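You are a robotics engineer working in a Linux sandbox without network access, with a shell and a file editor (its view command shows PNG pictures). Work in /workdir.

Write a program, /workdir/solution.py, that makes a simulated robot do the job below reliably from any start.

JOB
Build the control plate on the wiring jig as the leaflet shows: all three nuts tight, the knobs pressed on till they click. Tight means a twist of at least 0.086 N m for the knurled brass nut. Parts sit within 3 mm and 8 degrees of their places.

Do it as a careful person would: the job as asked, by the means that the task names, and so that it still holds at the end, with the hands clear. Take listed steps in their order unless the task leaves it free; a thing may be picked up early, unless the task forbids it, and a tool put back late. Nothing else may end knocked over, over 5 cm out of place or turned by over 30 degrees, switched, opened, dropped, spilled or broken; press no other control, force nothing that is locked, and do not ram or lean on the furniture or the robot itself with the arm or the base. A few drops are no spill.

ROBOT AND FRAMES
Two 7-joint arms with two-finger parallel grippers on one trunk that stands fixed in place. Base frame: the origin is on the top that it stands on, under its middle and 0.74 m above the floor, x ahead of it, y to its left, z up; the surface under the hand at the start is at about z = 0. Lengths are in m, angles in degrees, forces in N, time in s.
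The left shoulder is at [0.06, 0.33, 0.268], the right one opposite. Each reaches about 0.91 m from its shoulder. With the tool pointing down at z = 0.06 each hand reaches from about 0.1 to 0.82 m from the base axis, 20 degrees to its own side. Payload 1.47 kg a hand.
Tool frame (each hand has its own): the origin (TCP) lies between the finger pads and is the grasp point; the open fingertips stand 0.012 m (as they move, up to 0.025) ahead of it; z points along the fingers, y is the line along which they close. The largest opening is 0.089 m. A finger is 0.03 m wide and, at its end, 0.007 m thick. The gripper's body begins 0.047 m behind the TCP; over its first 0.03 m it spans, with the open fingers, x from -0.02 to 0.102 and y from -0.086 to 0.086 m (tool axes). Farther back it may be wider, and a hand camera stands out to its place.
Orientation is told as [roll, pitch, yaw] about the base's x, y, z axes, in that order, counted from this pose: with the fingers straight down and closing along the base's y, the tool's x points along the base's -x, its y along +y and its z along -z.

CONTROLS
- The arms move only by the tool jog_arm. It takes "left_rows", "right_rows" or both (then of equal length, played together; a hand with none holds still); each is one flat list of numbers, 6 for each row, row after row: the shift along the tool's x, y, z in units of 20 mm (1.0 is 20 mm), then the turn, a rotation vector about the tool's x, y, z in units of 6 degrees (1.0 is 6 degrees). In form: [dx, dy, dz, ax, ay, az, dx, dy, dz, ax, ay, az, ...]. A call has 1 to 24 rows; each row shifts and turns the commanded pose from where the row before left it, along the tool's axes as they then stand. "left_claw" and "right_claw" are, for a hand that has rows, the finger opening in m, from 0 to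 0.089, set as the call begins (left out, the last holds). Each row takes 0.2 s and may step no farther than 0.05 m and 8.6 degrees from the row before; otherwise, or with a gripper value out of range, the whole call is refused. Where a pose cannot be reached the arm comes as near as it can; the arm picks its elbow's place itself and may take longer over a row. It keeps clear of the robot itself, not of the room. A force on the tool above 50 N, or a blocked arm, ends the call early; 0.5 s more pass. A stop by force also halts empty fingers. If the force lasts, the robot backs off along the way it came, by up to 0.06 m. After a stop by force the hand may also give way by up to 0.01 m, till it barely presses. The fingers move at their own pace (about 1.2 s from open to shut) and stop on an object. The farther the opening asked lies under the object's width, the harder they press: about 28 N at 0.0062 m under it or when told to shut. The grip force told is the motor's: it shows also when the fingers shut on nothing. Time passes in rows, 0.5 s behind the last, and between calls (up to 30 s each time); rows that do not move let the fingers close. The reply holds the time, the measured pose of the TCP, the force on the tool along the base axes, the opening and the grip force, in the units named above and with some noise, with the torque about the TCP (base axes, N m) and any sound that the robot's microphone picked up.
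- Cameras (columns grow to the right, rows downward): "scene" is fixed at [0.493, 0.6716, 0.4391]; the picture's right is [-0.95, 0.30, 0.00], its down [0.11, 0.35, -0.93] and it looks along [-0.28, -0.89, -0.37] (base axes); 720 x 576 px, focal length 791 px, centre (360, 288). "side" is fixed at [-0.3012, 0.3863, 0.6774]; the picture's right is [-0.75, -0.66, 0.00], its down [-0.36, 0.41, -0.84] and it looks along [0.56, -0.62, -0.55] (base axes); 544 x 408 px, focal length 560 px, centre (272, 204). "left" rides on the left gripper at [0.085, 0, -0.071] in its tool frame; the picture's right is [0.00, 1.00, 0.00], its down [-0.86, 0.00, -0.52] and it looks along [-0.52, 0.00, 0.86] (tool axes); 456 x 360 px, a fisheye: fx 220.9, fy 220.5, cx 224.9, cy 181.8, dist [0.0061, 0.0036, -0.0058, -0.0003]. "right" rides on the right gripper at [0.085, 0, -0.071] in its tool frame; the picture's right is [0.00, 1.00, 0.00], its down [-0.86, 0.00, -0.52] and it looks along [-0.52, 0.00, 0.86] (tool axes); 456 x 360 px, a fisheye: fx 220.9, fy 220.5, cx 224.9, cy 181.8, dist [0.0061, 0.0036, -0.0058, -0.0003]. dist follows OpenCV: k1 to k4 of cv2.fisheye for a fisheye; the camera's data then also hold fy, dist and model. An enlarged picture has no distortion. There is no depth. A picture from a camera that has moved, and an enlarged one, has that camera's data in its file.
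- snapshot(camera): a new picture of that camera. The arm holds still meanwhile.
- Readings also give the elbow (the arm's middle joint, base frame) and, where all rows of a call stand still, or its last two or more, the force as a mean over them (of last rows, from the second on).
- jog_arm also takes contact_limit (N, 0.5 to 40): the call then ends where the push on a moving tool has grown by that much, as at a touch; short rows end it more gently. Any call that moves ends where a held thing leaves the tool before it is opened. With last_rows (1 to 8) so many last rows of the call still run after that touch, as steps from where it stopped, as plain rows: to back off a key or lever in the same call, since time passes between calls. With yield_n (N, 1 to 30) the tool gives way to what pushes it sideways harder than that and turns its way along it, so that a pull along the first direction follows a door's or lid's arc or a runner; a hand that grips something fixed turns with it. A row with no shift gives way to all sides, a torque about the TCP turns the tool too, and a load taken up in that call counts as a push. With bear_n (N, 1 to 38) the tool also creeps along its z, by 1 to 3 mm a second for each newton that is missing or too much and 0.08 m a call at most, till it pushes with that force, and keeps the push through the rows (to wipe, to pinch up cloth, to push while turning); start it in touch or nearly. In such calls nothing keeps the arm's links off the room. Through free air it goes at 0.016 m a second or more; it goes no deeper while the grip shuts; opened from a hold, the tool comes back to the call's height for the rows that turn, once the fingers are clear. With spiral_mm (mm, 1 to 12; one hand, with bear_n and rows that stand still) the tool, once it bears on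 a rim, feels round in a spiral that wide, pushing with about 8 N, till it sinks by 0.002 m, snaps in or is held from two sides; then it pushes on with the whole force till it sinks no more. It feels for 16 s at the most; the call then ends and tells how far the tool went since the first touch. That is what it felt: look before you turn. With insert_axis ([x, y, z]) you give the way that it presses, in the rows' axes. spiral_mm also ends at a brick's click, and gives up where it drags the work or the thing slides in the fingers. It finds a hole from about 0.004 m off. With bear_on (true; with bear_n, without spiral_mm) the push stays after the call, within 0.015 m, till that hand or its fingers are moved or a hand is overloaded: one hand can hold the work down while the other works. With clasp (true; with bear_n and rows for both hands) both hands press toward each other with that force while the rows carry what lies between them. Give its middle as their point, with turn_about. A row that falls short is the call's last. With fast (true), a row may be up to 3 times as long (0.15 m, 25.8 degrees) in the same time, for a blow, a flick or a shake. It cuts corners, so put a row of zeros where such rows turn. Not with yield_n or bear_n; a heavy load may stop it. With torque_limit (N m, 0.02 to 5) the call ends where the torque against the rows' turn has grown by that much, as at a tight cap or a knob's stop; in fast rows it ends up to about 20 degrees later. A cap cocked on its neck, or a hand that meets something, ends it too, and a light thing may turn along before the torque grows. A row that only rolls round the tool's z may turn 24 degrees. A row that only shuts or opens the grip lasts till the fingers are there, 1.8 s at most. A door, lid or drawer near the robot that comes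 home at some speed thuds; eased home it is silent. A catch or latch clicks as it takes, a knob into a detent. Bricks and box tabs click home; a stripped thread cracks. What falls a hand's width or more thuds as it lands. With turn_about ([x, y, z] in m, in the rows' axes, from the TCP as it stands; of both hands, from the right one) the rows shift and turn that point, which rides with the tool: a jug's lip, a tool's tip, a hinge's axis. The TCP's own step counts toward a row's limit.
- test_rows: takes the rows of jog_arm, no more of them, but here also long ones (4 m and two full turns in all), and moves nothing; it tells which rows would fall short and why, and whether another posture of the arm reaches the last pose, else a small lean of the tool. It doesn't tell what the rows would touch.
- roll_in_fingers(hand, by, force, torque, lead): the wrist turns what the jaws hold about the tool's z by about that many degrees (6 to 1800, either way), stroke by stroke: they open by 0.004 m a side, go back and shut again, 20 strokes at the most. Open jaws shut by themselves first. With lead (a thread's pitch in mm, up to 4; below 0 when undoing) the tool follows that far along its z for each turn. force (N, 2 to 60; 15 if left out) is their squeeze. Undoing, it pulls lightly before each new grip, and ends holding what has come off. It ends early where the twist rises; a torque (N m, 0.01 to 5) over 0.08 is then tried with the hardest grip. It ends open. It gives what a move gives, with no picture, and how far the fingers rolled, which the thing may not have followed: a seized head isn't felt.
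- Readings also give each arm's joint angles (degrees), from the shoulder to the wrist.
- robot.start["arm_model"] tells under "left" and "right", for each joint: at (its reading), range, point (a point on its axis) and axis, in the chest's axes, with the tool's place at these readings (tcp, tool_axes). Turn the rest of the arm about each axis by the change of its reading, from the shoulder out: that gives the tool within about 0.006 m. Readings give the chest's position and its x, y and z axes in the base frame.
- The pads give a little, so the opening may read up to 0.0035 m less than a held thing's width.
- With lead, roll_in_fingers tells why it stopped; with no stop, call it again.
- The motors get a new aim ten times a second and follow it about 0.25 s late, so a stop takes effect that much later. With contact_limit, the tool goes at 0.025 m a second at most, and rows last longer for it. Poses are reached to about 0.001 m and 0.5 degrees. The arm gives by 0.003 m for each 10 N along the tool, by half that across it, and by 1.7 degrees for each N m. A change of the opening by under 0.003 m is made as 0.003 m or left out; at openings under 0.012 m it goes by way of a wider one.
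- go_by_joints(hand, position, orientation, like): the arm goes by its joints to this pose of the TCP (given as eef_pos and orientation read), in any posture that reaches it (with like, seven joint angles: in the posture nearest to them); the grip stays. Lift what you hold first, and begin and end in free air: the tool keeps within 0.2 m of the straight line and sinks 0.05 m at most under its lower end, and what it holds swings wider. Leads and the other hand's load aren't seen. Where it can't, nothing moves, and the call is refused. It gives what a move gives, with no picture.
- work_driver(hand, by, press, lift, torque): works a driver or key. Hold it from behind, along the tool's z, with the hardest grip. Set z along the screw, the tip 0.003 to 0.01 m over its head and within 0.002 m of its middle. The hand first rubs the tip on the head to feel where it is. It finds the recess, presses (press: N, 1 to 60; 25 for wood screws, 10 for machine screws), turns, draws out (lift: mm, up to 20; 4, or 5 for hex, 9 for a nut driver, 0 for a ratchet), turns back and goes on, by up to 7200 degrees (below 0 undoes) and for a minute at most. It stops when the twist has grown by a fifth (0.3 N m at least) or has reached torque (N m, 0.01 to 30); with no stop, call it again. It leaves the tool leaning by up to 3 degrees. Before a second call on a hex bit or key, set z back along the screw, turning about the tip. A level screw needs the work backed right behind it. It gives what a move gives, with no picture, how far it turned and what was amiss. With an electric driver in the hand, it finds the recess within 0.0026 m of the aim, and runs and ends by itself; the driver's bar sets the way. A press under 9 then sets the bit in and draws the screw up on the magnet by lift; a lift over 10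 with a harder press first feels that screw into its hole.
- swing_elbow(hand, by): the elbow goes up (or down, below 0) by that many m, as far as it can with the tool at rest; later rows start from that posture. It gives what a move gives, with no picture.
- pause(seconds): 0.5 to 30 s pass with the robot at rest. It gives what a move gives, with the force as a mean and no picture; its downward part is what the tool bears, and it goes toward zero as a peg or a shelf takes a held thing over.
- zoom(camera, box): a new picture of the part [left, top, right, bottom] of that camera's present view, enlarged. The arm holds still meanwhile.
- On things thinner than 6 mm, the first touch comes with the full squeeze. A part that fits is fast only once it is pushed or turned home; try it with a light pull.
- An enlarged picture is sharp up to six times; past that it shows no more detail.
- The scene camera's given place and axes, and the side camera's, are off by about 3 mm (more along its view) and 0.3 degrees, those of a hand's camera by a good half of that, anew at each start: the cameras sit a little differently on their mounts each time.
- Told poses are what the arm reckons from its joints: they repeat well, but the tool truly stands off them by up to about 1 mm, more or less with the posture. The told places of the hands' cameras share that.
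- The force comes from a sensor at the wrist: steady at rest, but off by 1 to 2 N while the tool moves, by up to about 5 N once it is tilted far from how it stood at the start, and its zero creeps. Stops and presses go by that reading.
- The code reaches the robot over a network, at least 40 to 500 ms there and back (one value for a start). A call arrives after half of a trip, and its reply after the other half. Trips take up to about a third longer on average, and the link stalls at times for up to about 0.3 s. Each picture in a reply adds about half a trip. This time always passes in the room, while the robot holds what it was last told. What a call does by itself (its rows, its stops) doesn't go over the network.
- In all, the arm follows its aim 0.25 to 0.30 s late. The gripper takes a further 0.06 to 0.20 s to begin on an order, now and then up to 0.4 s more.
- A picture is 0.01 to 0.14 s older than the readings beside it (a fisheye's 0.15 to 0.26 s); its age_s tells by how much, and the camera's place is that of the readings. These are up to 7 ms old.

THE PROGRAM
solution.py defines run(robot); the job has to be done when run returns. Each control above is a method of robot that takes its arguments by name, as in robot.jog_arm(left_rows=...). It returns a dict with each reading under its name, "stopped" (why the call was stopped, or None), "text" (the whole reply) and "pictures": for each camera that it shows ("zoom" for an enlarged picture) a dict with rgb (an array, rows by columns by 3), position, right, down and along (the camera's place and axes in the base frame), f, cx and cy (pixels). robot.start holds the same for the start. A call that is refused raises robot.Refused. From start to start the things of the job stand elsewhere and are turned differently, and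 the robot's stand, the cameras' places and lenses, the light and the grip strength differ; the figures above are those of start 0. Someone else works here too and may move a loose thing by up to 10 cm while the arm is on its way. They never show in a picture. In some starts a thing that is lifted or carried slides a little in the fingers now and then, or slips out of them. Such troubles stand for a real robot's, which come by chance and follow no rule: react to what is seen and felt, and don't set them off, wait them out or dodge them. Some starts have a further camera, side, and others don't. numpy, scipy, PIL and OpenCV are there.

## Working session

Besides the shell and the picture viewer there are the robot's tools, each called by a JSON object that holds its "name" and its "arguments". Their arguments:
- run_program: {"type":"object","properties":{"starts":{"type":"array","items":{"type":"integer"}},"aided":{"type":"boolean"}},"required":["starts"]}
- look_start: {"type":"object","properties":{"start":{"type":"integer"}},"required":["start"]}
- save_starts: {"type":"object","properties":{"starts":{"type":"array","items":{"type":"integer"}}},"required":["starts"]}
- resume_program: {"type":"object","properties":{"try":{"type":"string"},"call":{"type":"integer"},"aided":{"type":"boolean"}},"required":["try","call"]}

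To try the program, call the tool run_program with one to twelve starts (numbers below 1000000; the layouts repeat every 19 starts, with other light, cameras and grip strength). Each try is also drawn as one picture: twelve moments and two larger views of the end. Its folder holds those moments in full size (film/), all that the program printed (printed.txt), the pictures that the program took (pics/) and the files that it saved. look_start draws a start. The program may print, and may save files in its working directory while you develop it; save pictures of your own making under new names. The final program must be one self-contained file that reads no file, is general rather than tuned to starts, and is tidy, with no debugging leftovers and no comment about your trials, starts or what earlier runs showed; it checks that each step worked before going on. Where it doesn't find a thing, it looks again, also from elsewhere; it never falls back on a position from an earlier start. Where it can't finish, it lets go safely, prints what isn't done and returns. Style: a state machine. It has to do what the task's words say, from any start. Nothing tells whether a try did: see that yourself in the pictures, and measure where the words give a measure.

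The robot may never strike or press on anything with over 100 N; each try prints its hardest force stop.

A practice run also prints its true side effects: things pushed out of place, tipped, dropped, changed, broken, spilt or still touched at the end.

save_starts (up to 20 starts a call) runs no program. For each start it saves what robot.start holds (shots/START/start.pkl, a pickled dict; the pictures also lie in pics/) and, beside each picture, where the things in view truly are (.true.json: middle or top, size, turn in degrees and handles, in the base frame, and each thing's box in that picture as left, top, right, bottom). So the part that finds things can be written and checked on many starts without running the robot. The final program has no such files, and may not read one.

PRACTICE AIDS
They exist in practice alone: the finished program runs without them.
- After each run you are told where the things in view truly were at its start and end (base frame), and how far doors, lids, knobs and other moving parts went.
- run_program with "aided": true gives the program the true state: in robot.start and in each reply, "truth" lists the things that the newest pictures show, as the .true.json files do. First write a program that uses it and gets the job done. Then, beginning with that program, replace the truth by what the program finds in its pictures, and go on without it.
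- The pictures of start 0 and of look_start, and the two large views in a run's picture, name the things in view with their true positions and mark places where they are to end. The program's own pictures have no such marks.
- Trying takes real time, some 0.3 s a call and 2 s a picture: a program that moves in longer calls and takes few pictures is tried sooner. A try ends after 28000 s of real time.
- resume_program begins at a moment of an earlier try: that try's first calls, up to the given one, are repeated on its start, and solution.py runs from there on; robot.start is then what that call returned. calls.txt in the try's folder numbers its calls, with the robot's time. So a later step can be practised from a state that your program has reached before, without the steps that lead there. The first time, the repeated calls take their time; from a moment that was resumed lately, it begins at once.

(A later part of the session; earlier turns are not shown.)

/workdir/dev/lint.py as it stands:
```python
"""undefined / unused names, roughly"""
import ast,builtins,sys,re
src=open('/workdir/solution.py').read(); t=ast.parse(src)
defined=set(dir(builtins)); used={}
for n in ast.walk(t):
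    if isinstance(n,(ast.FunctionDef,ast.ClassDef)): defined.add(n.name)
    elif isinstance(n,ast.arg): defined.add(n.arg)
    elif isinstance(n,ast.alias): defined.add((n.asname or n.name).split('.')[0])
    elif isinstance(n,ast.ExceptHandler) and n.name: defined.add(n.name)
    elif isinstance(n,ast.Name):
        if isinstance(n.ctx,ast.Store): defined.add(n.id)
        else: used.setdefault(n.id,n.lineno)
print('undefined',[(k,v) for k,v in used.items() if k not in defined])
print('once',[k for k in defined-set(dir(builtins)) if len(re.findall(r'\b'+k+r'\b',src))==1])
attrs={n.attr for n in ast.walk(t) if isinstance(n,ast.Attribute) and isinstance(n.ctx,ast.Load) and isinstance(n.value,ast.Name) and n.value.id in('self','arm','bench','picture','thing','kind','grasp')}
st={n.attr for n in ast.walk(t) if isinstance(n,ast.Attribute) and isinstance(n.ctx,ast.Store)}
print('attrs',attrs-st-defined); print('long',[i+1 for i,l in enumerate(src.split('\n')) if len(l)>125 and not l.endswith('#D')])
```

```bash
cd /workdir; ls; wc -l src/*.py; cat final.sh; cat build.sh
```

```text
__pycache__
build.sh
dev
exp
final.sh
pics
runs
shots
solution.py
src
start0
view
    57 src/10_head.py
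    29 src/15_debug.py
   293 src/20_arm.py
   203 src/25_shapes.py
   165 src/30_picture.py
   175 src/40_survey.py
   404 src/50_bench.py
   302 src/60_plan.py
   525 src/70_job.py
  2153 total
#!/bin/sh
# the self-contained build: no debug lines
cd /workdir; cat $(ls src/*.py | grep -v 15_debug) | grep -v '#D$' | python3 -c "
import sys,re
s=sys.stdin.read(); s=re.sub(r'\n{4,}','\n\n\n',s); sys.stdout.write(s)" > solution.py; python3 -m py_compile solution.py; python3 dev/lint.py
#!/bin/sh
# usage: build.sh [experiment file appended at the end]
cd /workdir; cat src/*.py $1 > solution.py; python3 -m py_compile solution.py
```

```bash
cd /workdir; ./final.sh; wc -l solution.py; grep -n "import\|open(" solution.py | head -20; cp solution.py exp/final_v1.py
```

```text
undefined []
once ['fit_knob', 'fit_pot', 'fit_nut', 'fit_plate']
attrs set()
long []
2089 solution.py
7:from dataclasses import dataclass, field, replace
8:from functools import cached_property, lru_cache
9:from itertools import chain, product
11:import cv2
12:import numpy as np
13:from scipy.ndimage import minimum_filter1d
14:from scipy.spatial.transform import Rotation
```

{"name": "run_program", "arguments": {"starts": [117,118,119,120,121,122,123,124,125,126,127,128]}}

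```text
start 117: the program ran to its end; ended at 1437 s after 865 calls; force stops 0; side effects: none; picture: runs/068_start117/film.png
truly, at the start (base frame, m): control pot middle [0.285, 0.051, 0.017], turned 150.0 degrees; control pot middle [0.294, 0.17, 0.017], turned 45.0 degrees; control pot middle [0.386, 0.171, 0.017], turned -154.0 degrees; control plate middle [0.41, -0.025, 0.015], turned -67.0 degrees; knurled brass nut middle [0.296, -0.284, 0.024], turned 92.0 degrees; black dome knob middle [0.183, -0.271, 0.009], turned 71.0 degrees; knurled brass nut middle [0.346, -0.283, 0.024], turned 92.0 degrees; black dome knob middle [0.376, 0.064, 0.009], turned 150.0 degrees; knurled brass nut middle [0.396, -0.282, 0.024], turned 92.0 degrees; black dome knob middle [0.37, -0.042, 0.009], turned -160.0 degrees; knob board middle [0.347, -0.311, 0.013], turned -88.0 degrees; plate rest middle [0.41, -0.024, 0.007], turned -67.0 degrees; control plate leaflet middle [0.596, -0.051, 0.133], turned -95.0 degrees; pole piece middle [0.394, 0.296, 0.021], turned -90.0 degrees; pole piece middle [0.362, 0.296, 0.021], turned -90.0 degrees; pole piece middle [0.33, 0.296, 0.021], turned -90.0 degrees
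truly, at the end (base frame, m): control pot middle [0.3, -0.025, 0.03], turned -90.0 degrees; control pot middle [0.3, -0.07, 0.03], turned -91.0 degrees; control pot middle [0.3, -0.115, 0.03], turned -94.0 degrees; control plate middle [0.305, -0.071, 0.028], turned -90.0 degrees; knurled brass nut middle [0.305, -0.071, 0.032], turned 116.0 degrees; black dome knob middle [0.305, -0.116, 0.046], turned 100.0 degrees; knurled brass nut middle [0.305, -0.025, 0.032], turned -46.0 degrees; black dome knob middle [0.305, -0.071, 0.046], turned 135.0 degrees; knurled brass nut middle [0.305, -0.116, 0.032], turned -61.0 degrees; black dome knob middle [0.305, -0.025, 0.046], turned 126.0 degrees; plate rest middle [0.41, -0.024, 0.007], turned -67.0 degrees; control plate leaflet middle [0.596, -0.051, 0.133], turned -95.0 degrees; pole piece middle [0.298, 0.296, 0.021], turned -90.0 degrees; pole piece middle [0.266, 0.296, 0.021], turned -90.0 degrees; pole piece middle [0.33, 0.296, 0.021], turned -90.0 degrees; pole piece middle [0.362, 0.296, 0.021], turned -90.0 degrees
Trouble in fit_pot: the pot does not go into its pocket
Trouble in approach: the pot is not at [181. -81.   7.]
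The control plate is built.

start 118: the program ran to its end; ended at 1072 s after 783 calls; force stops 0; side effects: none; picture: runs/068_start118/film.png
truly, at the start (base frame, m): control pot middle [0.268, 0.165, 0.017], turned -82.0 degrees; control pot middle [0.172, -0.018, 0.017], turned 83.0 degrees; control pot middle [0.248, -0.062, 0.017], turned 180.0 degrees; control plate middle [0.416, -0.038, 0.015], turned -104.0 degrees; knurled brass nut middle [0.281, -0.227, 0.024], turned 60.0 degrees; black dome knob middle [0.348, -0.315, 0.023], turned -63.0 degrees; knurled brass nut middle [0.324, -0.253, 0.024], turned 60.0 degrees; black dome knob middle [0.392, 0.097, 0.009], turned -61.0 degrees; knurled brass nut middle [0.368, -0.278, 0.024], turned 60.0 degrees; black dome knob middle [0.465, -0.33, 0.009], turned -113.0 degrees; control plate leaflet middle [0.584, -0.088, 0.133], turned -89.0 degrees; plate rest middle [0.416, -0.038, 0.007], turned -104.0 degrees; knob board middle [0.31, -0.277, 0.013], turned -120.0 degrees; pole piece middle [0.394, 0.296, 0.021], turned -90.0 degrees; pole piece middle [0.362, 0.296, 0.021], turned -90.0 degrees; pole piece middle [0.33, 0.296, 0.021], turned -90.0 degrees
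truly, at the end (base frame, m): control pot middle [0.299, -0.115, 0.03], turned -90.0 degrees; control pot middle [0.3, -0.025, 0.03], turned -89.0 degrees; control pot middle [0.299, -0.071, 0.03], turned -91.0 degrees; control plate middle [0.305, -0.071, 0.028], turned -90.0 degrees; knurled brass nut middle [0.304, -0.071, 0.032], turned 73.0 degrees; black dome knob middle [0.304, -0.071, 0.046], turned -63.0 degrees; knurled brass nut middle [0.305, -0.025, 0.032], turned -73.0 degrees; black dome knob middle [0.305, -0.025, 0.046], turned -135.0 degrees; knurled brass nut middle [0.304, -0.115, 0.032], turned -64.0 degrees; black dome knob middle [0.304, -0.115, 0.046], turned -38.0 degrees; plate rest middle [0.416, -0.038, 0.007], turned -104.0 degrees; control plate leaflet middle [0.584, -0.088, 0.133], turned -89.0 degrees; knob board middle [0.31, -0.277, 0.013], turned -120.0 degrees; pole piece middle [0.298, 0.296, 0.021], turned -90.0 degrees; pole piece middle [0.266, 0.296, 0.021], turned -90.0 degrees; pole piece middle [0.33, 0.296, 0.021], turned -90.0 degrees
Trouble in approach: the pot is not at [168. -17.   7.]
The control plate is built.

start 119: the program ran to its end; ended at 1437 s after 997 calls; force stops 0; side effects: none; picture: runs/068_start119/film.png
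truly, at the start (base frame, m): control pot middle [0.154, -0.137, 0.017], turned 107.0 degrees; control pot middle [0.106, -0.025, 0.017], turned -54.0 degrees; control pot middle [0.224, -0.08, 0.017], turned 34.0 degrees; control plate middle [0.389, -0.02, 0.015], turned -92.0 degrees; knurled brass nut middle [0.318, -0.284, 0.024], turned 93.0 degrees; black dome knob middle [0.264, -0.354, 0.009], turned -102.0 degrees; knurled brass nut middle [0.368, -0.282, 0.024], turned 93.0 degrees; black dome knob middle [0.218, -0.009, 0.009], turned -177.0 degrees; knurled brass nut middle [0.418, -0.28, 0.024], turned 93.0 degrees; black dome knob middle [0.218, -0.325, 0.009], turned -79.0 degrees; control plate leaflet middle [0.614, -0.168, 0.133], turned -86.0 degrees; plate rest middle [0.389, -0.02, 0.007], turned -92.0 degrees; knob board middle [0.369, -0.31, 0.013], turned -87.0 degrees; pole piece middle [0.394, 0.296, 0.021], turned -90.0 degrees; pole piece middle [0.362, 0.296, 0.021], turned -90.0 degrees; pole piece middle [0.33, 0.296, 0.021], turned -90.0 degrees
truly, at the end (base frame, m): control pot middle [0.301, -0.025, 0.03], turned -93.0 degrees; control pot middle [0.299, -0.115, 0.03], turned -93.0 degrees; control pot middle [0.301, -0.07, 0.03], turned -94.0 degrees; control plate middle [0.305, -0.07, 0.028], turned -90.0 degrees; knurled brass nut middle [0.306, -0.071, 0.032], turned 89.0 degrees; black dome knob middle [0.306, -0.026, 0.046], turned -101.0 degrees; knurled brass nut middle [0.306, -0.026, 0.032], turned -51.0 degrees; black dome knob middle [0.306, -0.071, 0.046], turned -162.0 degrees; knurled brass nut middle [0.304, -0.115, 0.032], turned -34.0 degrees; black dome knob middle [0.304, -0.115, 0.046], turned -16.0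 degrees; plate rest middle [0.389, -0.02, 0.007], turned -92.0 degrees; pole piece middle [0.298, 0.296, 0.021], turned -90.0 degrees; pole piece middle [0.266, 0.296, 0.021], turned -90.0 degrees; pole piece middle [0.33, 0.296, 0.021], turned -90.0 degrees; pole piece middle [0.362, 0.296, 0.021], turned -90.0 degrees; pole piece middle [0.394, 0.296, 0.021], turned -90.0 degrees
Trouble in approach: the pot is not at [ 150. -139.    7.]
Trouble in fit_pot: the left arm was stopped: stopped in row 18 (left hand): the held thing left the tool; the commanded pose is now the measured one
Trouble in fit_pot: the left arm was stopped: stopped in row 9 (left hand): the held thing left the tool; the commanded pose is now the measured one
The control plate is built.

start 120: the program ran to its end; ended at 1410 s after 821 calls; force stops 0; side effects: none; picture: runs/068_start120/film.png
truly, at the start (base frame, m): control pot middle [0.285, 0.074, 0.017], turned 142.0 degrees; control pot middle [0.364, -0.004, 0.017], turned 34.0 degrees; control pot middle [0.305, 0.18, 0.017], turned -45.0 degrees; control plate middle [0.441, -0.017, 0.015], turned -94.0 degrees; knurled brass nut middle [0.302, -0.305, 0.024], turned 115.0 degrees; black dome knob middle [0.476, -0.144, 0.009], turned -98.0 degrees; knurled brass nut middle [0.347, -0.284, 0.024], turned 115.0 degrees; black dome knob middle [0.199, -0.231, 0.009], turned 141.0 degrees; knurled brass nut middle [0.392, -0.263, 0.024], turned 115.0 degrees; black dome knob middle [0.372, -0.083, 0.009], turned -41.0 degrees; knob board middle [0.359, -0.309, 0.013], turned -65.0 degrees; plate rest middle [0.441, -0.017, 0.007], turned -94.0 degrees; control plate leaflet middle [0.606, -0.095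, 0.133], turned -89.0 degrees; pole piece middle [0.394, 0.296, 0.021], turned -90.0 degrees; pole piece middle [0.362, 0.296, 0.021], turned -90.0 degrees; pole piece middle [0.33, 0.296, 0.021], turned -90.0 degrees
truly, at the end (base frame, m): control pot middle [0.3, -0.07, 0.03], turned -93.0 degrees; control pot middle [0.3, -0.025, 0.03], turned -93.0 degrees; control pot middle [0.299, -0.115, 0.03], turned -94.0 degrees; control plate middle [0.304, -0.07, 0.028], turned -90.0 degrees; knurled brass nut middle [0.304, -0.116, 0.032], turned -25.0 degrees; black dome knob middle [0.305, -0.025, 0.046], turned -56.0 degrees; knurled brass nut middle [0.305, -0.025, 0.032], turned -25.0 degrees; black dome knob middle [0.304, -0.116, 0.046], turned -176.0 degrees; knurled brass nut middle [0.305, -0.07, 0.032], turned 117.0 degrees; black dome knob middle [0.305, -0.07, 0.046], turned -102.0 degrees; plate rest middle [0.441, -0.017, 0.007], turned -94.0 degrees; control plate leaflet middle [0.606, -0.095, 0.133], turned -89.0 degrees; pole piece middle [0.298, 0.296, 0.021], turned -90.0 degrees; pole piece middle [0.266, 0.296, 0.021], turned -90.0 degrees; pole piece middle [0.33, 0.296, 0.021], turned -90.0 degrees; pole piece middle [0.362, 0.296, 0.021], turned -90.0 degrees
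Trouble in approach: the pot is not at [282.  69.   7.]
The control plate is built.

start 121: the program ran to its end; ended at 1365 s after 923 calls; force stops 0; side effects: none; picture: runs/068_start121/film.png
truly, at the start (base frame, m): control pot middle [0.314, -0.038, 0.017], turned 76.0 degrees; control pot middle [0.16, 0.061, 0.017], turned 48.0 degrees; control pot middle [0.155, -0.166, 0.017], turned -120.0 degrees; control plate middle [0.34, -0.189, 0.015], turned -96.0 degrees; knurled brass nut middle [0.208, -0.36, 0.024], turned 90.0 degrees; black dome knob middle [0.33, -0.285, 0.009], turned -100.0 degrees; knurled brass nut middle [0.258, -0.359, 0.024], turned 90.0 degrees; black dome knob middle [0.18, -0.236, 0.009], turned -1.0 degrees; knurled brass nut middle [0.308, -0.359, 0.024], turned 90.0 degrees; black dome knob middle [0.426, -0.313, 0.009], turned -71.0 degrees; control plate leaflet middle [0.566, -0.219, 0.133], turned -88.0 degrees; plate rest middle [0.34, -0.189, 0.007], turned -96.0 degrees; knob board middle [0.258, -0.387, 0.013], turned -90.0 degrees; pole piece middle [0.344, 0.196, 0.021], turned -90.0 degrees; pole piece middle [0.312, 0.196, 0.021], turned -90.0 degrees; pole piece middle [0.28, 0.196, 0.021], turned -90.0 degrees
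truly, at the end (base frame, m): control pot middle [0.249, -0.125, 0.03], turned -90.0 degrees; control pot middle [0.249, -0.215, 0.03], turned -90.0 degrees; control pot middle [0.25, -0.17, 0.03], turned -92.0 degrees; control plate middle [0.255, -0.171, 0.028], turned -90.0 degrees; knurled brass nut middle [0.254, -0.215, 0.033], turned -157.0 degrees; black dome knob middle [0.255, -0.171, 0.046], turned -95.0 degrees; knurled brass nut middle [0.255, -0.171, 0.033], turned 103.0 degrees; black dome knob middle [0.254, -0.125, 0.046], turned 45.0 degrees; knurled brass nut middle [0.254, -0.125, 0.033], turned -68.0 degrees; black dome knob middle [0.254, -0.215, 0.046], turned 5.0 degrees; pole piece middle [0.28, 0.196, 0.021], turned -90.0 degrees; pole piece middle [0.312, 0.196, 0.021], turned -90.0 degrees; pole piece middle [0.248, 0.196, 0.021], turned -90.0 degrees; pole piece middle [0.344, 0.196, 0.021], turned -90.0 degrees; pole piece middle [0.216, 0.196, 0.021], turned -90.0 degrees; plate rest middle [0.34, -0.189, 0.007], turned -96.0 degrees
Trouble in fit_nut: the left arm was stopped: stopped in row 1 (left hand): the held thing left the tool; the commanded pose is now the measured one
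Trouble in set_down: the left arm was stopped: stopped in row 24 (left hand): the held thing left the tool; the commanded pose is now the measured one
Trouble in set_down: the left arm was stopped: stopped in row 24 (left hand): the held thing left the tool; the commanded pose is now the measured one
The control plate is built.

start 122: the program ran to its end; ended at 1694 s after 1243 calls; force stops 0; side effects: none; picture: runs/068_start122/film.png
truly, at the start (base frame, m): control pot middle [0.216, -0.17, 0.017], turned -13.0 degrees; control pot middle [0.356, 0.189, 0.017], turned -131.0 degrees; control pot middle [0.409, -0.169, 0.017], turned -66.0 degrees; control plate middle [0.416, 0.009, 0.015], turned -77.0 degrees; knurled brass nut middle [0.332, -0.265, 0.024], turned 80.0 degrees; black dome knob middle [0.241, -0.357, 0.009], turned -157.0 degrees; knurled brass nut middle [0.381, -0.274, 0.024], turned 80.0 degrees; black dome knob middle [0.255, -0.02, 0.009], turned 41.0 degrees; knurled brass nut middle [0.431, -0.283, 0.024], turned 80.0 degrees; black dome knob middle [0.491, -0.249, 0.009], turned -27.0 degrees; control plate leaflet middle [0.623, -0.058, 0.133], turned -90.0 degrees; plate rest middle [0.416, 0.009, 0.007], turned -77.0 degrees; knob board middle [0.376, -0.301, 0.013], turned -100.0 degrees; pole piece middle [0.394, 0.296, 0.021], turned -90.0 degrees; pole piece middle [0.362, 0.296, 0.021], turned -90.0 degrees; pole piece middle [0.33, 0.296, 0.021], turned -90.0 degrees
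truly, at the end (base frame, m): control pot middle [0.299, -0.07, 0.03], turned -93.0 degrees; control pot middle [0.299, -0.115, 0.03], turned -94.0 degrees; control pot middle [0.3, -0.025, 0.03], turned -94.0 degrees; control plate middle [0.304, -0.07, 0.028], turned -90.0 degrees; knurled brass nut middle [0.304, -0.07, 0.032], turned 61.0 degrees; black dome knob middle [0.304, -0.116, 0.046], turned -115.0 degrees; knurled brass nut middle [0.305, -0.026, 0.032], turned 140.0 degrees; black dome knob middle [0.304, -0.07, 0.046], turned -49.0 degrees; knurled brass nut middle [0.304, -0.116, 0.032], turned -11.0 degrees; black dome knob middle [0.305, -0.026, 0.046], turned -30.0 degrees; plate rest middle [0.415, 0.009, 0.007], turned -77.0 degrees; control plate leaflet middle [0.623, -0.058, 0.133], turned -90.0 degrees; pole piece middle [0.298, 0.296, 0.021], turned -90.0 degrees; pole piece middle [0.266, 0.296, 0.021], turned -90.0 degrees; pole piece middle [0.33, 0.296, 0.021], turned -90.0 degrees; pole piece middle [0.362, 0.296, 0.021], turned -90.0 degrees
Trouble in approach: the pot is not at [ 414. -167.    7.]
Trouble in fit_plate: the left arm was stopped: stopped in row 8 (left hand): the held thing left the tool; the commanded pose is now the measured one
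Trouble in fit_nut: the left arm was stopped: stopped in row 4 (left hand): the held thing left the tool; the commanded pose is now the measured one
The control plate is built.

start 123: the program ran to its end; ended at 1148 s after 808 calls; force stops 0; side effects: none; picture: runs/068_start123/film.png
truly, at the start (base frame, m): control pot middle [0.379, 0.071, 0.017], turned 33.0 degrees; control pot middle [0.038, -0.108, 0.017], turned -110.0 degrees; control pot middle [0.192, -0.279, 0.017], turned -154.0 degrees; control plate middle [0.392, -0.138, 0.015], turned -98.0 degrees; knurled brass nut middle [0.336, -0.373, 0.024], turned 86.0 degrees; black dome knob middle [0.419, -0.441, 0.023], turned 4.0 degrees; knurled brass nut middle [0.386, -0.377, 0.024], turned 86.0 degrees; black dome knob middle [0.326, -0.282, 0.009], turned -163.0 degrees; knurled brass nut middle [0.436, -0.38, 0.024], turned 86.0 degrees; black dome knob middle [0.238, -0.41, 0.009], turned -159.0 degrees; control plate leaflet middle [0.591, -0.099, 0.133], turned -88.0 degrees; plate rest middle [0.392, -0.138, 0.007], turned -98.0 degrees; knob board middle [0.384, -0.404, 0.013], turned -94.0 degrees; pole piece middle [0.394, 0.196, 0.021], turned -90.0 degrees; pole piece middle [0.362, 0.196, 0.021], turned -90.0 degrees; pole piece middle [0.33, 0.196, 0.021], turned -90.0 degrees
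truly, at the end (base frame, m): control pot middle [0.301, -0.17, 0.03], turned -91.0 degrees; control pot middle [0.301, -0.125, 0.03], turned -90.0 degrees; control pot middle [0.3, -0.215, 0.03], turned -92.0 degrees; control plate middle [0.306, -0.171, 0.028], turned -90.0 degrees; knurled brass nut middle [0.306, -0.17, 0.032], turned 98.0 degrees; black dome knob middle [0.305, -0.215, 0.046], turned 49.0 degrees; knurled brass nut middle [0.306, -0.125, 0.032], turned 111.0 degrees; black dome knob middle [0.306, -0.17, 0.046], turned -163.0 degrees; knurled brass nut middle [0.305, -0.215, 0.032], turned 37.0 degrees; black dome knob middle [0.306, -0.125, 0.046], turned -176.0 degrees; plate rest middle [0.393, -0.138, 0.007], turned -98.0 degrees; pole piece middle [0.298, 0.196, 0.021], turned -90.0 degrees; pole piece middle [0.266, 0.196, 0.021], turned -90.0 degrees; pole piece middle [0.33, 0.196, 0.021], turned -90.0 degrees; pole piece middle [0.362, 0.196, 0.021], turned -90.0 degrees; pole piece middle [0.394, 0.196, 0.021], turned -90.0 degrees
The control plate is built.

start 124: the program ran to its end; ended at 1248 s after 803 calls; force stops 0; side effects: none; picture: runs/068_start124/film.png
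truly, at the start (base frame, m): control pot middle [0.194, -0.091, 0.017], turned 27.0 degrees; control pot middle [0.323, 0.169, 0.017], turned -66.0 degrees; control pot middle [0.365, 0.1, 0.017], turned 73.0 degrees; control plate middle [0.41, -0.035, 0.015], turned -95.0 degrees; knurled brass nut middle [0.264, -0.273, 0.024], turned 91.0 degrees; black dome knob middle [0.45, -0.214, 0.009], turned -84.0 degrees; knurled brass nut middle [0.314, -0.271, 0.024], turned 91.0 degrees; black dome knob middle [0.248, 0.021, 0.009], turned -107.0 degrees; knurled brass nut middle [0.364, -0.27, 0.024], turned 91.0 degrees; black dome knob middle [0.418, -0.345, 0.009], turned -120.0 degrees; control plate leaflet middle [0.598, -0.019, 0.133], turned -86.0 degrees; plate rest middle [0.41, -0.035, 0.007], turned -95.0 degrees; knob board middle [0.315, -0.299, 0.013], turned -89.0 degrees; pole piece middle [0.394, 0.296, 0.021], turned -90.0 degrees; pole piece middle [0.362, 0.296, 0.021], turned -90.0 degrees; pole piece middle [0.33, 0.296, 0.021], turned -90.0 degrees
truly, at the end (base frame, m): control pot middle [0.301, -0.07, 0.03], turned -94.0 degrees; control pot middle [0.3, -0.115, 0.03], turned -92.0 degrees; control pot middle [0.301, -0.025, 0.03], turned -94.0 degrees; control plate middle [0.305, -0.07, 0.028], turned -89.0 degrees; knurled brass nut middle [0.306, -0.026, 0.032], turned -31.0 degrees; black dome knob middle [0.306, -0.026, 0.046], turned -85.0 degrees; knurled brass nut middle [0.306, -0.071, 0.032], turned 91.0 degrees; black dome knob middle [0.306, -0.071, 0.046], turned 162.0 degrees; knurled brass nut middle [0.305, -0.115, 0.032], turned -50.0 degrees; black dome knob middle [0.305, -0.115, 0.046], turned -179.0 degrees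; plate rest middle [0.41, -0.035, 0.007], turned -95.0 degrees; control plate leaflet middle [0.598, -0.019, 0.133], turned -86.0 degrees; pole piece middle [0.298, 0.296, 0.021], turned -90.0 degrees; pole piece middle [0.266, 0.296, 0.021], turned -90.0 degrees; pole piece middle [0.33, 0.296, 0.021], turned -90.0 degrees; pole piece middle [0.362, 0.296, 0.021], turned -90.0 degrees
Trouble in approach: the pot is not at [360. 101.   7.]
The control plate is built.

start 125: the program ran to its end; ended at 1298 s after 790 calls; force stops 0; side effects: none; picture: runs/068_start125/film.png
truly, at the start (base frame, m): control pot middle [0.139, -0.075, 0.017], turned -179.0 degrees; control pot middle [0.255, 0.007, 0.017], turned 103.0 degrees; control pot middle [0.304, 0.178, 0.017], turned 70.0 degrees; control plate middle [0.355, -0.063, 0.015], turned -77.0 degrees; knurled brass nut middle [0.226, -0.271, 0.024], turned 90.0 degrees; black dome knob middle [0.295, -0.315, 0.023], turned 70.0 degrees; knurled brass nut middle [0.276, -0.271, 0.024], turned 90.0 degrees; black dome knob middle [0.372, 0.082, 0.009], turned 163.0 degrees; knurled brass nut middle [0.326, -0.271, 0.024], turned 90.0 degrees; black dome knob middle [0.334, -0.422, 0.009], turned 34.0 degrees; control plate leaflet middle [0.571, -0.058, 0.133], turned -92.0 degrees; plate rest middle [0.355, -0.063, 0.007], turned -77.0 degrees; knob board middle [0.275, -0.299, 0.013], turned -90.0 degrees; pole piece middle [0.344, 0.246, 0.021], turned -90.0 degrees; pole piece middle [0.312, 0.246, 0.021], turned -90.0 degrees; pole piece middle [0.28, 0.246, 0.021], turned -90.0 degrees
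truly, at the end (base frame, m): control pot middle [0.251, -0.075, 0.03], turned -93.0 degrees; control pot middle [0.25, -0.12, 0.03], turned -93.0 degrees; control pot middle [0.25, -0.165, 0.03], turned -93.0 degrees; control plate middle [0.256, -0.121, 0.028], turned -90.0 degrees; knurled brass nut middle [0.255, -0.165, 0.032], turned -19.0 degrees; black dome knob middle [0.255, -0.121, 0.046], turned 70.0 degrees; knurled brass nut middle [0.255, -0.121, 0.032], turned 92.0 degrees; black dome knob middle [0.256, -0.076, 0.046], turned 1.0 degrees; knurled brass nut middle [0.256, -0.076, 0.032], turned -44.0 degrees; black dome knob middle [0.255, -0.165, 0.046], turned 18.0 degrees; plate rest middle [0.355, -0.063, 0.007], turned -77.0 degrees; control plate leaflet middle [0.571, -0.058, 0.133], turned -92.0 degrees; pole piece middle [0.28, 0.246, 0.021], turned -90.0 degrees; pole piece middle [0.312, 0.246, 0.021], turned -90.0 degrees; pole piece middle [0.248, 0.246, 0.021], turned -90.0 degrees; pole piece middle [0.344, 0.246, 0.021], turned -90.0 degrees
The control plate is built.

start 126: the program ran to its end; ended at 1656 s after 1115 calls; force stops 0; side effects: none; picture: runs/068_start126/film.png
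truly, at the start (base frame, m): control pot middle [0.325, 0.09, 0.017], turned 7.0 degrees; control pot middle [0.384, 0.102, 0.017], turned -142.0 degrees; control pot middle [0.125, -0.127, 0.017], turned -35.0 degrees; control plate middle [0.345, -0.091, 0.015], turned -92.0 degrees; knurled brass nut middle [0.265, -0.302, 0.024], turned 118.0 degrees; black dome knob middle [0.306, -0.069, 0.009], turned -67.0 degrees; knurled brass nut middle [0.309, -0.279, 0.024], turned 118.0 degrees; black dome knob middle [0.186, -0.331, 0.009], turned -110.0 degrees; knurled brass nut middle [0.353, -0.256, 0.024], turned 118.0 degrees; black dome knob middle [0.271, -0.245, 0.009], turned -172.0 degrees; control plate leaflet middle [0.542, -0.022, 0.133], turned -89.0 degrees; plate rest middle [0.345, -0.091, 0.007], turned -92.0 degrees; knob board middle [0.322, -0.304, 0.013], turned -62.0 degrees
truly, at the end (base frame, m): control pot middle [0.249, -0.07, 0.03], turned -94.0 degrees; control pot middle [0.248, -0.025, 0.03], turned -92.0 degrees; control pot middle [0.249, -0.115, 0.03], turned -93.0 degrees; control plate middle [0.254, -0.071, 0.028], turned -90.0 degrees; knurled brass nut middle [0.254, -0.116, 0.032], turned 1.0 degrees; black dome knob middle [0.253, -0.025, 0.046], turned 105.0 degrees; knurled brass nut middle [0.253, -0.025, 0.032], turned -20.0 degrees; black dome knob middle [0.254, -0.116, 0.046], turned -82.0 degrees; knurled brass nut middle [0.254, -0.071, 0.032], turned 114.0 degrees; black dome knob middle [0.254, -0.071, 0.046], turned 77.0 degrees; plate rest middle [0.345, -0.091, 0.007], turned -92.0 degrees; control plate leaflet middle [0.542, -0.022, 0.133], turned -89.0 degrees; pole piece middle [0.28, 0.296, 0.021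], turned -90.0 degrees; pole piece middle [0.312, 0.296, 0.021], turned -90.0 degrees; pole piece middle [0.248, 0.296, 0.021], turned -90.0 degrees; pole piece middle [0.344, 0.296, 0.021], turned -90.0 degrees
Trouble in approach: the pot is not at [ 127. -124.    7.]
Trouble in fit_pot: the pot does not go into its pocket
Trouble in fit_pot: the left arm was stopped: stopped in row 13 (left hand): the held thing left the tool; the commanded pose is now the measured one
Trouble in set_down: the left arm was stopped: stopped in row 21 (left hand): the held thing left the tool; the commanded pose is now the measured one
The control plate is built.

start 127: the program ran to its end; ended at 1826 s after 1486 calls; force stops 0; side effects: none; picture: runs/068_start127/film.png
truly, at the start (base frame, m): control pot middle [0.262, -0.067, 0.017], turned 171.0 degrees; control pot middle [0.156, 0.061, 0.017], turned 49.0 degrees; control pot middle [0.086, 0.077, 0.017], turned 72.0 degrees; control plate middle [0.32, -0.07, 0.015], turned -90.0 degrees; knurled brass nut middle [0.257, -0.226, 0.024], turned 69.0 degrees; black dome knob middle [0.113, -0.164, 0.009], turned -136.0 degrees; knurled brass nut middle [0.303, -0.245, 0.024], turned 69.0 degrees; black dome knob middle [0.37, -0.082, 0.009], turned -3.0 degrees; knurled brass nut middle [0.35, -0.263, 0.024], turned 69.0 degrees; black dome knob middle [0.253, -0.131, 0.009], turned 122.0 degrees; control plate leaflet middle [0.521, -0.08, 0.133], turned -88.0 degrees; knob board middle [0.293, -0.271, 0.013], turned -111.0 degrees; plate rest middle [0.32, -0.07, 0.007], turned -90.0 degrees
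truly, at the end (base frame, m): control pot middle [0.2, -0.025, 0.03], turned -91.0 degrees; control pot middle [0.2, -0.07, 0.03], turned -92.0 degrees; control pot middle [0.2, -0.115, 0.03], turned -90.0 degrees; control plate middle [0.205, -0.071, 0.028], turned -90.0 degrees; knurled brass nut middle [0.205, -0.071, 0.032], turned 47.0 degrees; black dome knob middle [0.205, -0.025, 0.046], turned -135.0 degrees; knurled brass nut middle [0.205, -0.025, 0.032], turned -56.0 degrees; black dome knob middle [0.205, -0.115, 0.046], turned 27.0 degrees; knurled brass nut middle [0.205, -0.115, 0.032], turned -96.0 degrees; black dome knob middle [0.205, -0.071, 0.046], turned 42.0 degrees; plate rest middle [0.329, -0.068, 0.007], turned -82.0 degrees; control plate leaflet middle [0.521, -0.08, 0.133], turned -88.0 degrees; knob board middle [0.293, -0.271, 0.013], turned -111.0 degrees; pole piece middle [0.294, 0.296, 0.021], turned -90.0 degrees; pole piece middle [0.262, 0.296, 0.021], turned -90.0 degrees; pole piece middle [0.23, 0.296, 0.021], turned -90.0 degrees
Trouble in fit_plate: the left arm was stopped: stopped in row 8 (left hand): the held thing left the tool; the commanded pose is now the measured one
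Trouble in take: the fingers met something 12 mm above the grasp
Trouble in take: the fingers met something 12 mm above the grasp
Trouble in approach: the knob is not at [371. -81.   9.]
Trouble in fit_knob: the left arm was stopped: stopped in row 15 (left hand): the held thing left the tool; the commanded pose is now the measured one
Trouble in take: the left arm was stopped: stopped in row 5 (left hand): the held thing left the tool; the commanded pose is now the measured one
The control plate is built.

start 128: the program ran to its end; ended at 931 s after 672 calls; force stops 0; side effects: none; picture: runs/068_start128/film.png
truly, at the start (base frame, m): control pot middle [0.392, 0.105, 0.017], turned -90.0 degrees; control pot middle [0.229, -0.143, 0.017], turned 153.0 degrees; control pot middle [0.241, 0.186, 0.017], turned 141.0 degrees; control plate middle [0.418, -0.083, 0.015], turned -88.0 degrees; knurled brass nut middle [0.23, -0.295, 0.024], turned 94.0 degrees; black dome knob middle [0.499, -0.182, 0.009], turned 41.0 degrees; knurled brass nut middle [0.279, -0.292, 0.024], turned 94.0 degrees; black dome knob middle [0.493, -0.089, 0.009], turned 3.0 degrees; knurled brass nut middle [0.329, -0.288, 0.024], turned 94.0 degrees; black dome knob middle [0.45, -0.315, 0.009], turned 112.0 degrees; control plate leaflet middle [0.628, -0.061, 0.133], turned -89.0 degrees; plate rest middle [0.418, -0.083, 0.007], turned -88.0 degrees; knob board middle [0.281, -0.319, 0.013], turned -86.0 degrees; pole piece middle [0.394, 0.296, 0.021], turned -90.0 degrees; pole piece middle [0.362, 0.296, 0.021], turned -90.0 degrees; pole piece middle [0.33, 0.296, 0.021], turned -90.0 degrees
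truly, at the end (base frame, m): control pot middle [0.3, -0.024, 0.03], turned -90.0 degrees; control pot middle [0.3, -0.07, 0.03], turned -91.0 degrees; control pot middle [0.3, -0.115, 0.03], turned -91.0 degrees; control plate middle [0.305, -0.07, 0.028], turned -89.0 degrees; knurled brass nut middle [0.305, -0.115, 0.032], turned -42.0 degrees; black dome knob middle [0.305, -0.024, 0.046], turned -71.0 degrees; knurled brass nut middle [0.305, -0.024, 0.032], turned -27.0 degrees; black dome knob middle [0.305, -0.07, 0.046], turned 3.0 degrees; knurled brass nut middle [0.305, -0.07, 0.032], turned 90.0 degrees; black dome knob middle [0.305, -0.115, 0.046], turned 142.0 degrees; plate rest middle [0.418, -0.083, 0.007], turned -88.0 degrees; pole piece middle [0.298, 0.296, 0.021], turned -90.0 degrees; pole piece middle [0.266, 0.296, 0.021], turned -90.0 degrees; pole piece middle [0.33, 0.296, 0.021], turned -90.0 degrees; control plate leaflet middle [0.628, -0.061, 0.133], turned -89.0 degrees; pole piece middle [0.362, 0.296, 0.021], turned -90.0 degrees
The control plate is built.
```

```bash
cd /workdir; cmp solution.py exp/final_v1.py && echo same; ls runs/068_start127 runs/068_start127/film | head -40; cat runs/068_start127/printed.txt; ls runs | tail -14
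```

```text
same
runs/068_start127:
calls.txt
film
film.png
pics
printed.txt
solution.py

runs/068_start127/film:
00_0s.png
01_48s.png
02_106s.png
03_186s.png
04_287s.png
05_438s.png
06_634s.png
07_782s.png
08_970s.png
09_1261s.png
10_1553s.png
11_1826s.png
Trouble in fit_plate: the left arm was stopped: stopped in row 8 (left hand): the held thing left the tool; the commanded pose is now the measured one
Trouble in take: the fingers met something 12 mm above the grasp
Trouble in take: the fingers met something 12 mm above the grasp
Trouble in approach: the knob is not at [371. -81.   9.]
Trouble in fit_knob: the left arm was stopped: stopped in row 15 (left hand): the held thing left the tool; the commanded pose is now the measured one
Trouble in take: the left arm was stopped: stopped in row 5 (left hand): the held thing left the tool; the commanded pose is now the measured one
The control plate is built.
067_start115
067_start116
068_start117
068_start118
068_start119
068_start120
068_start121
068_start122
068_start123
068_start124
068_start125
068_start126
068_start127
068_start128
```

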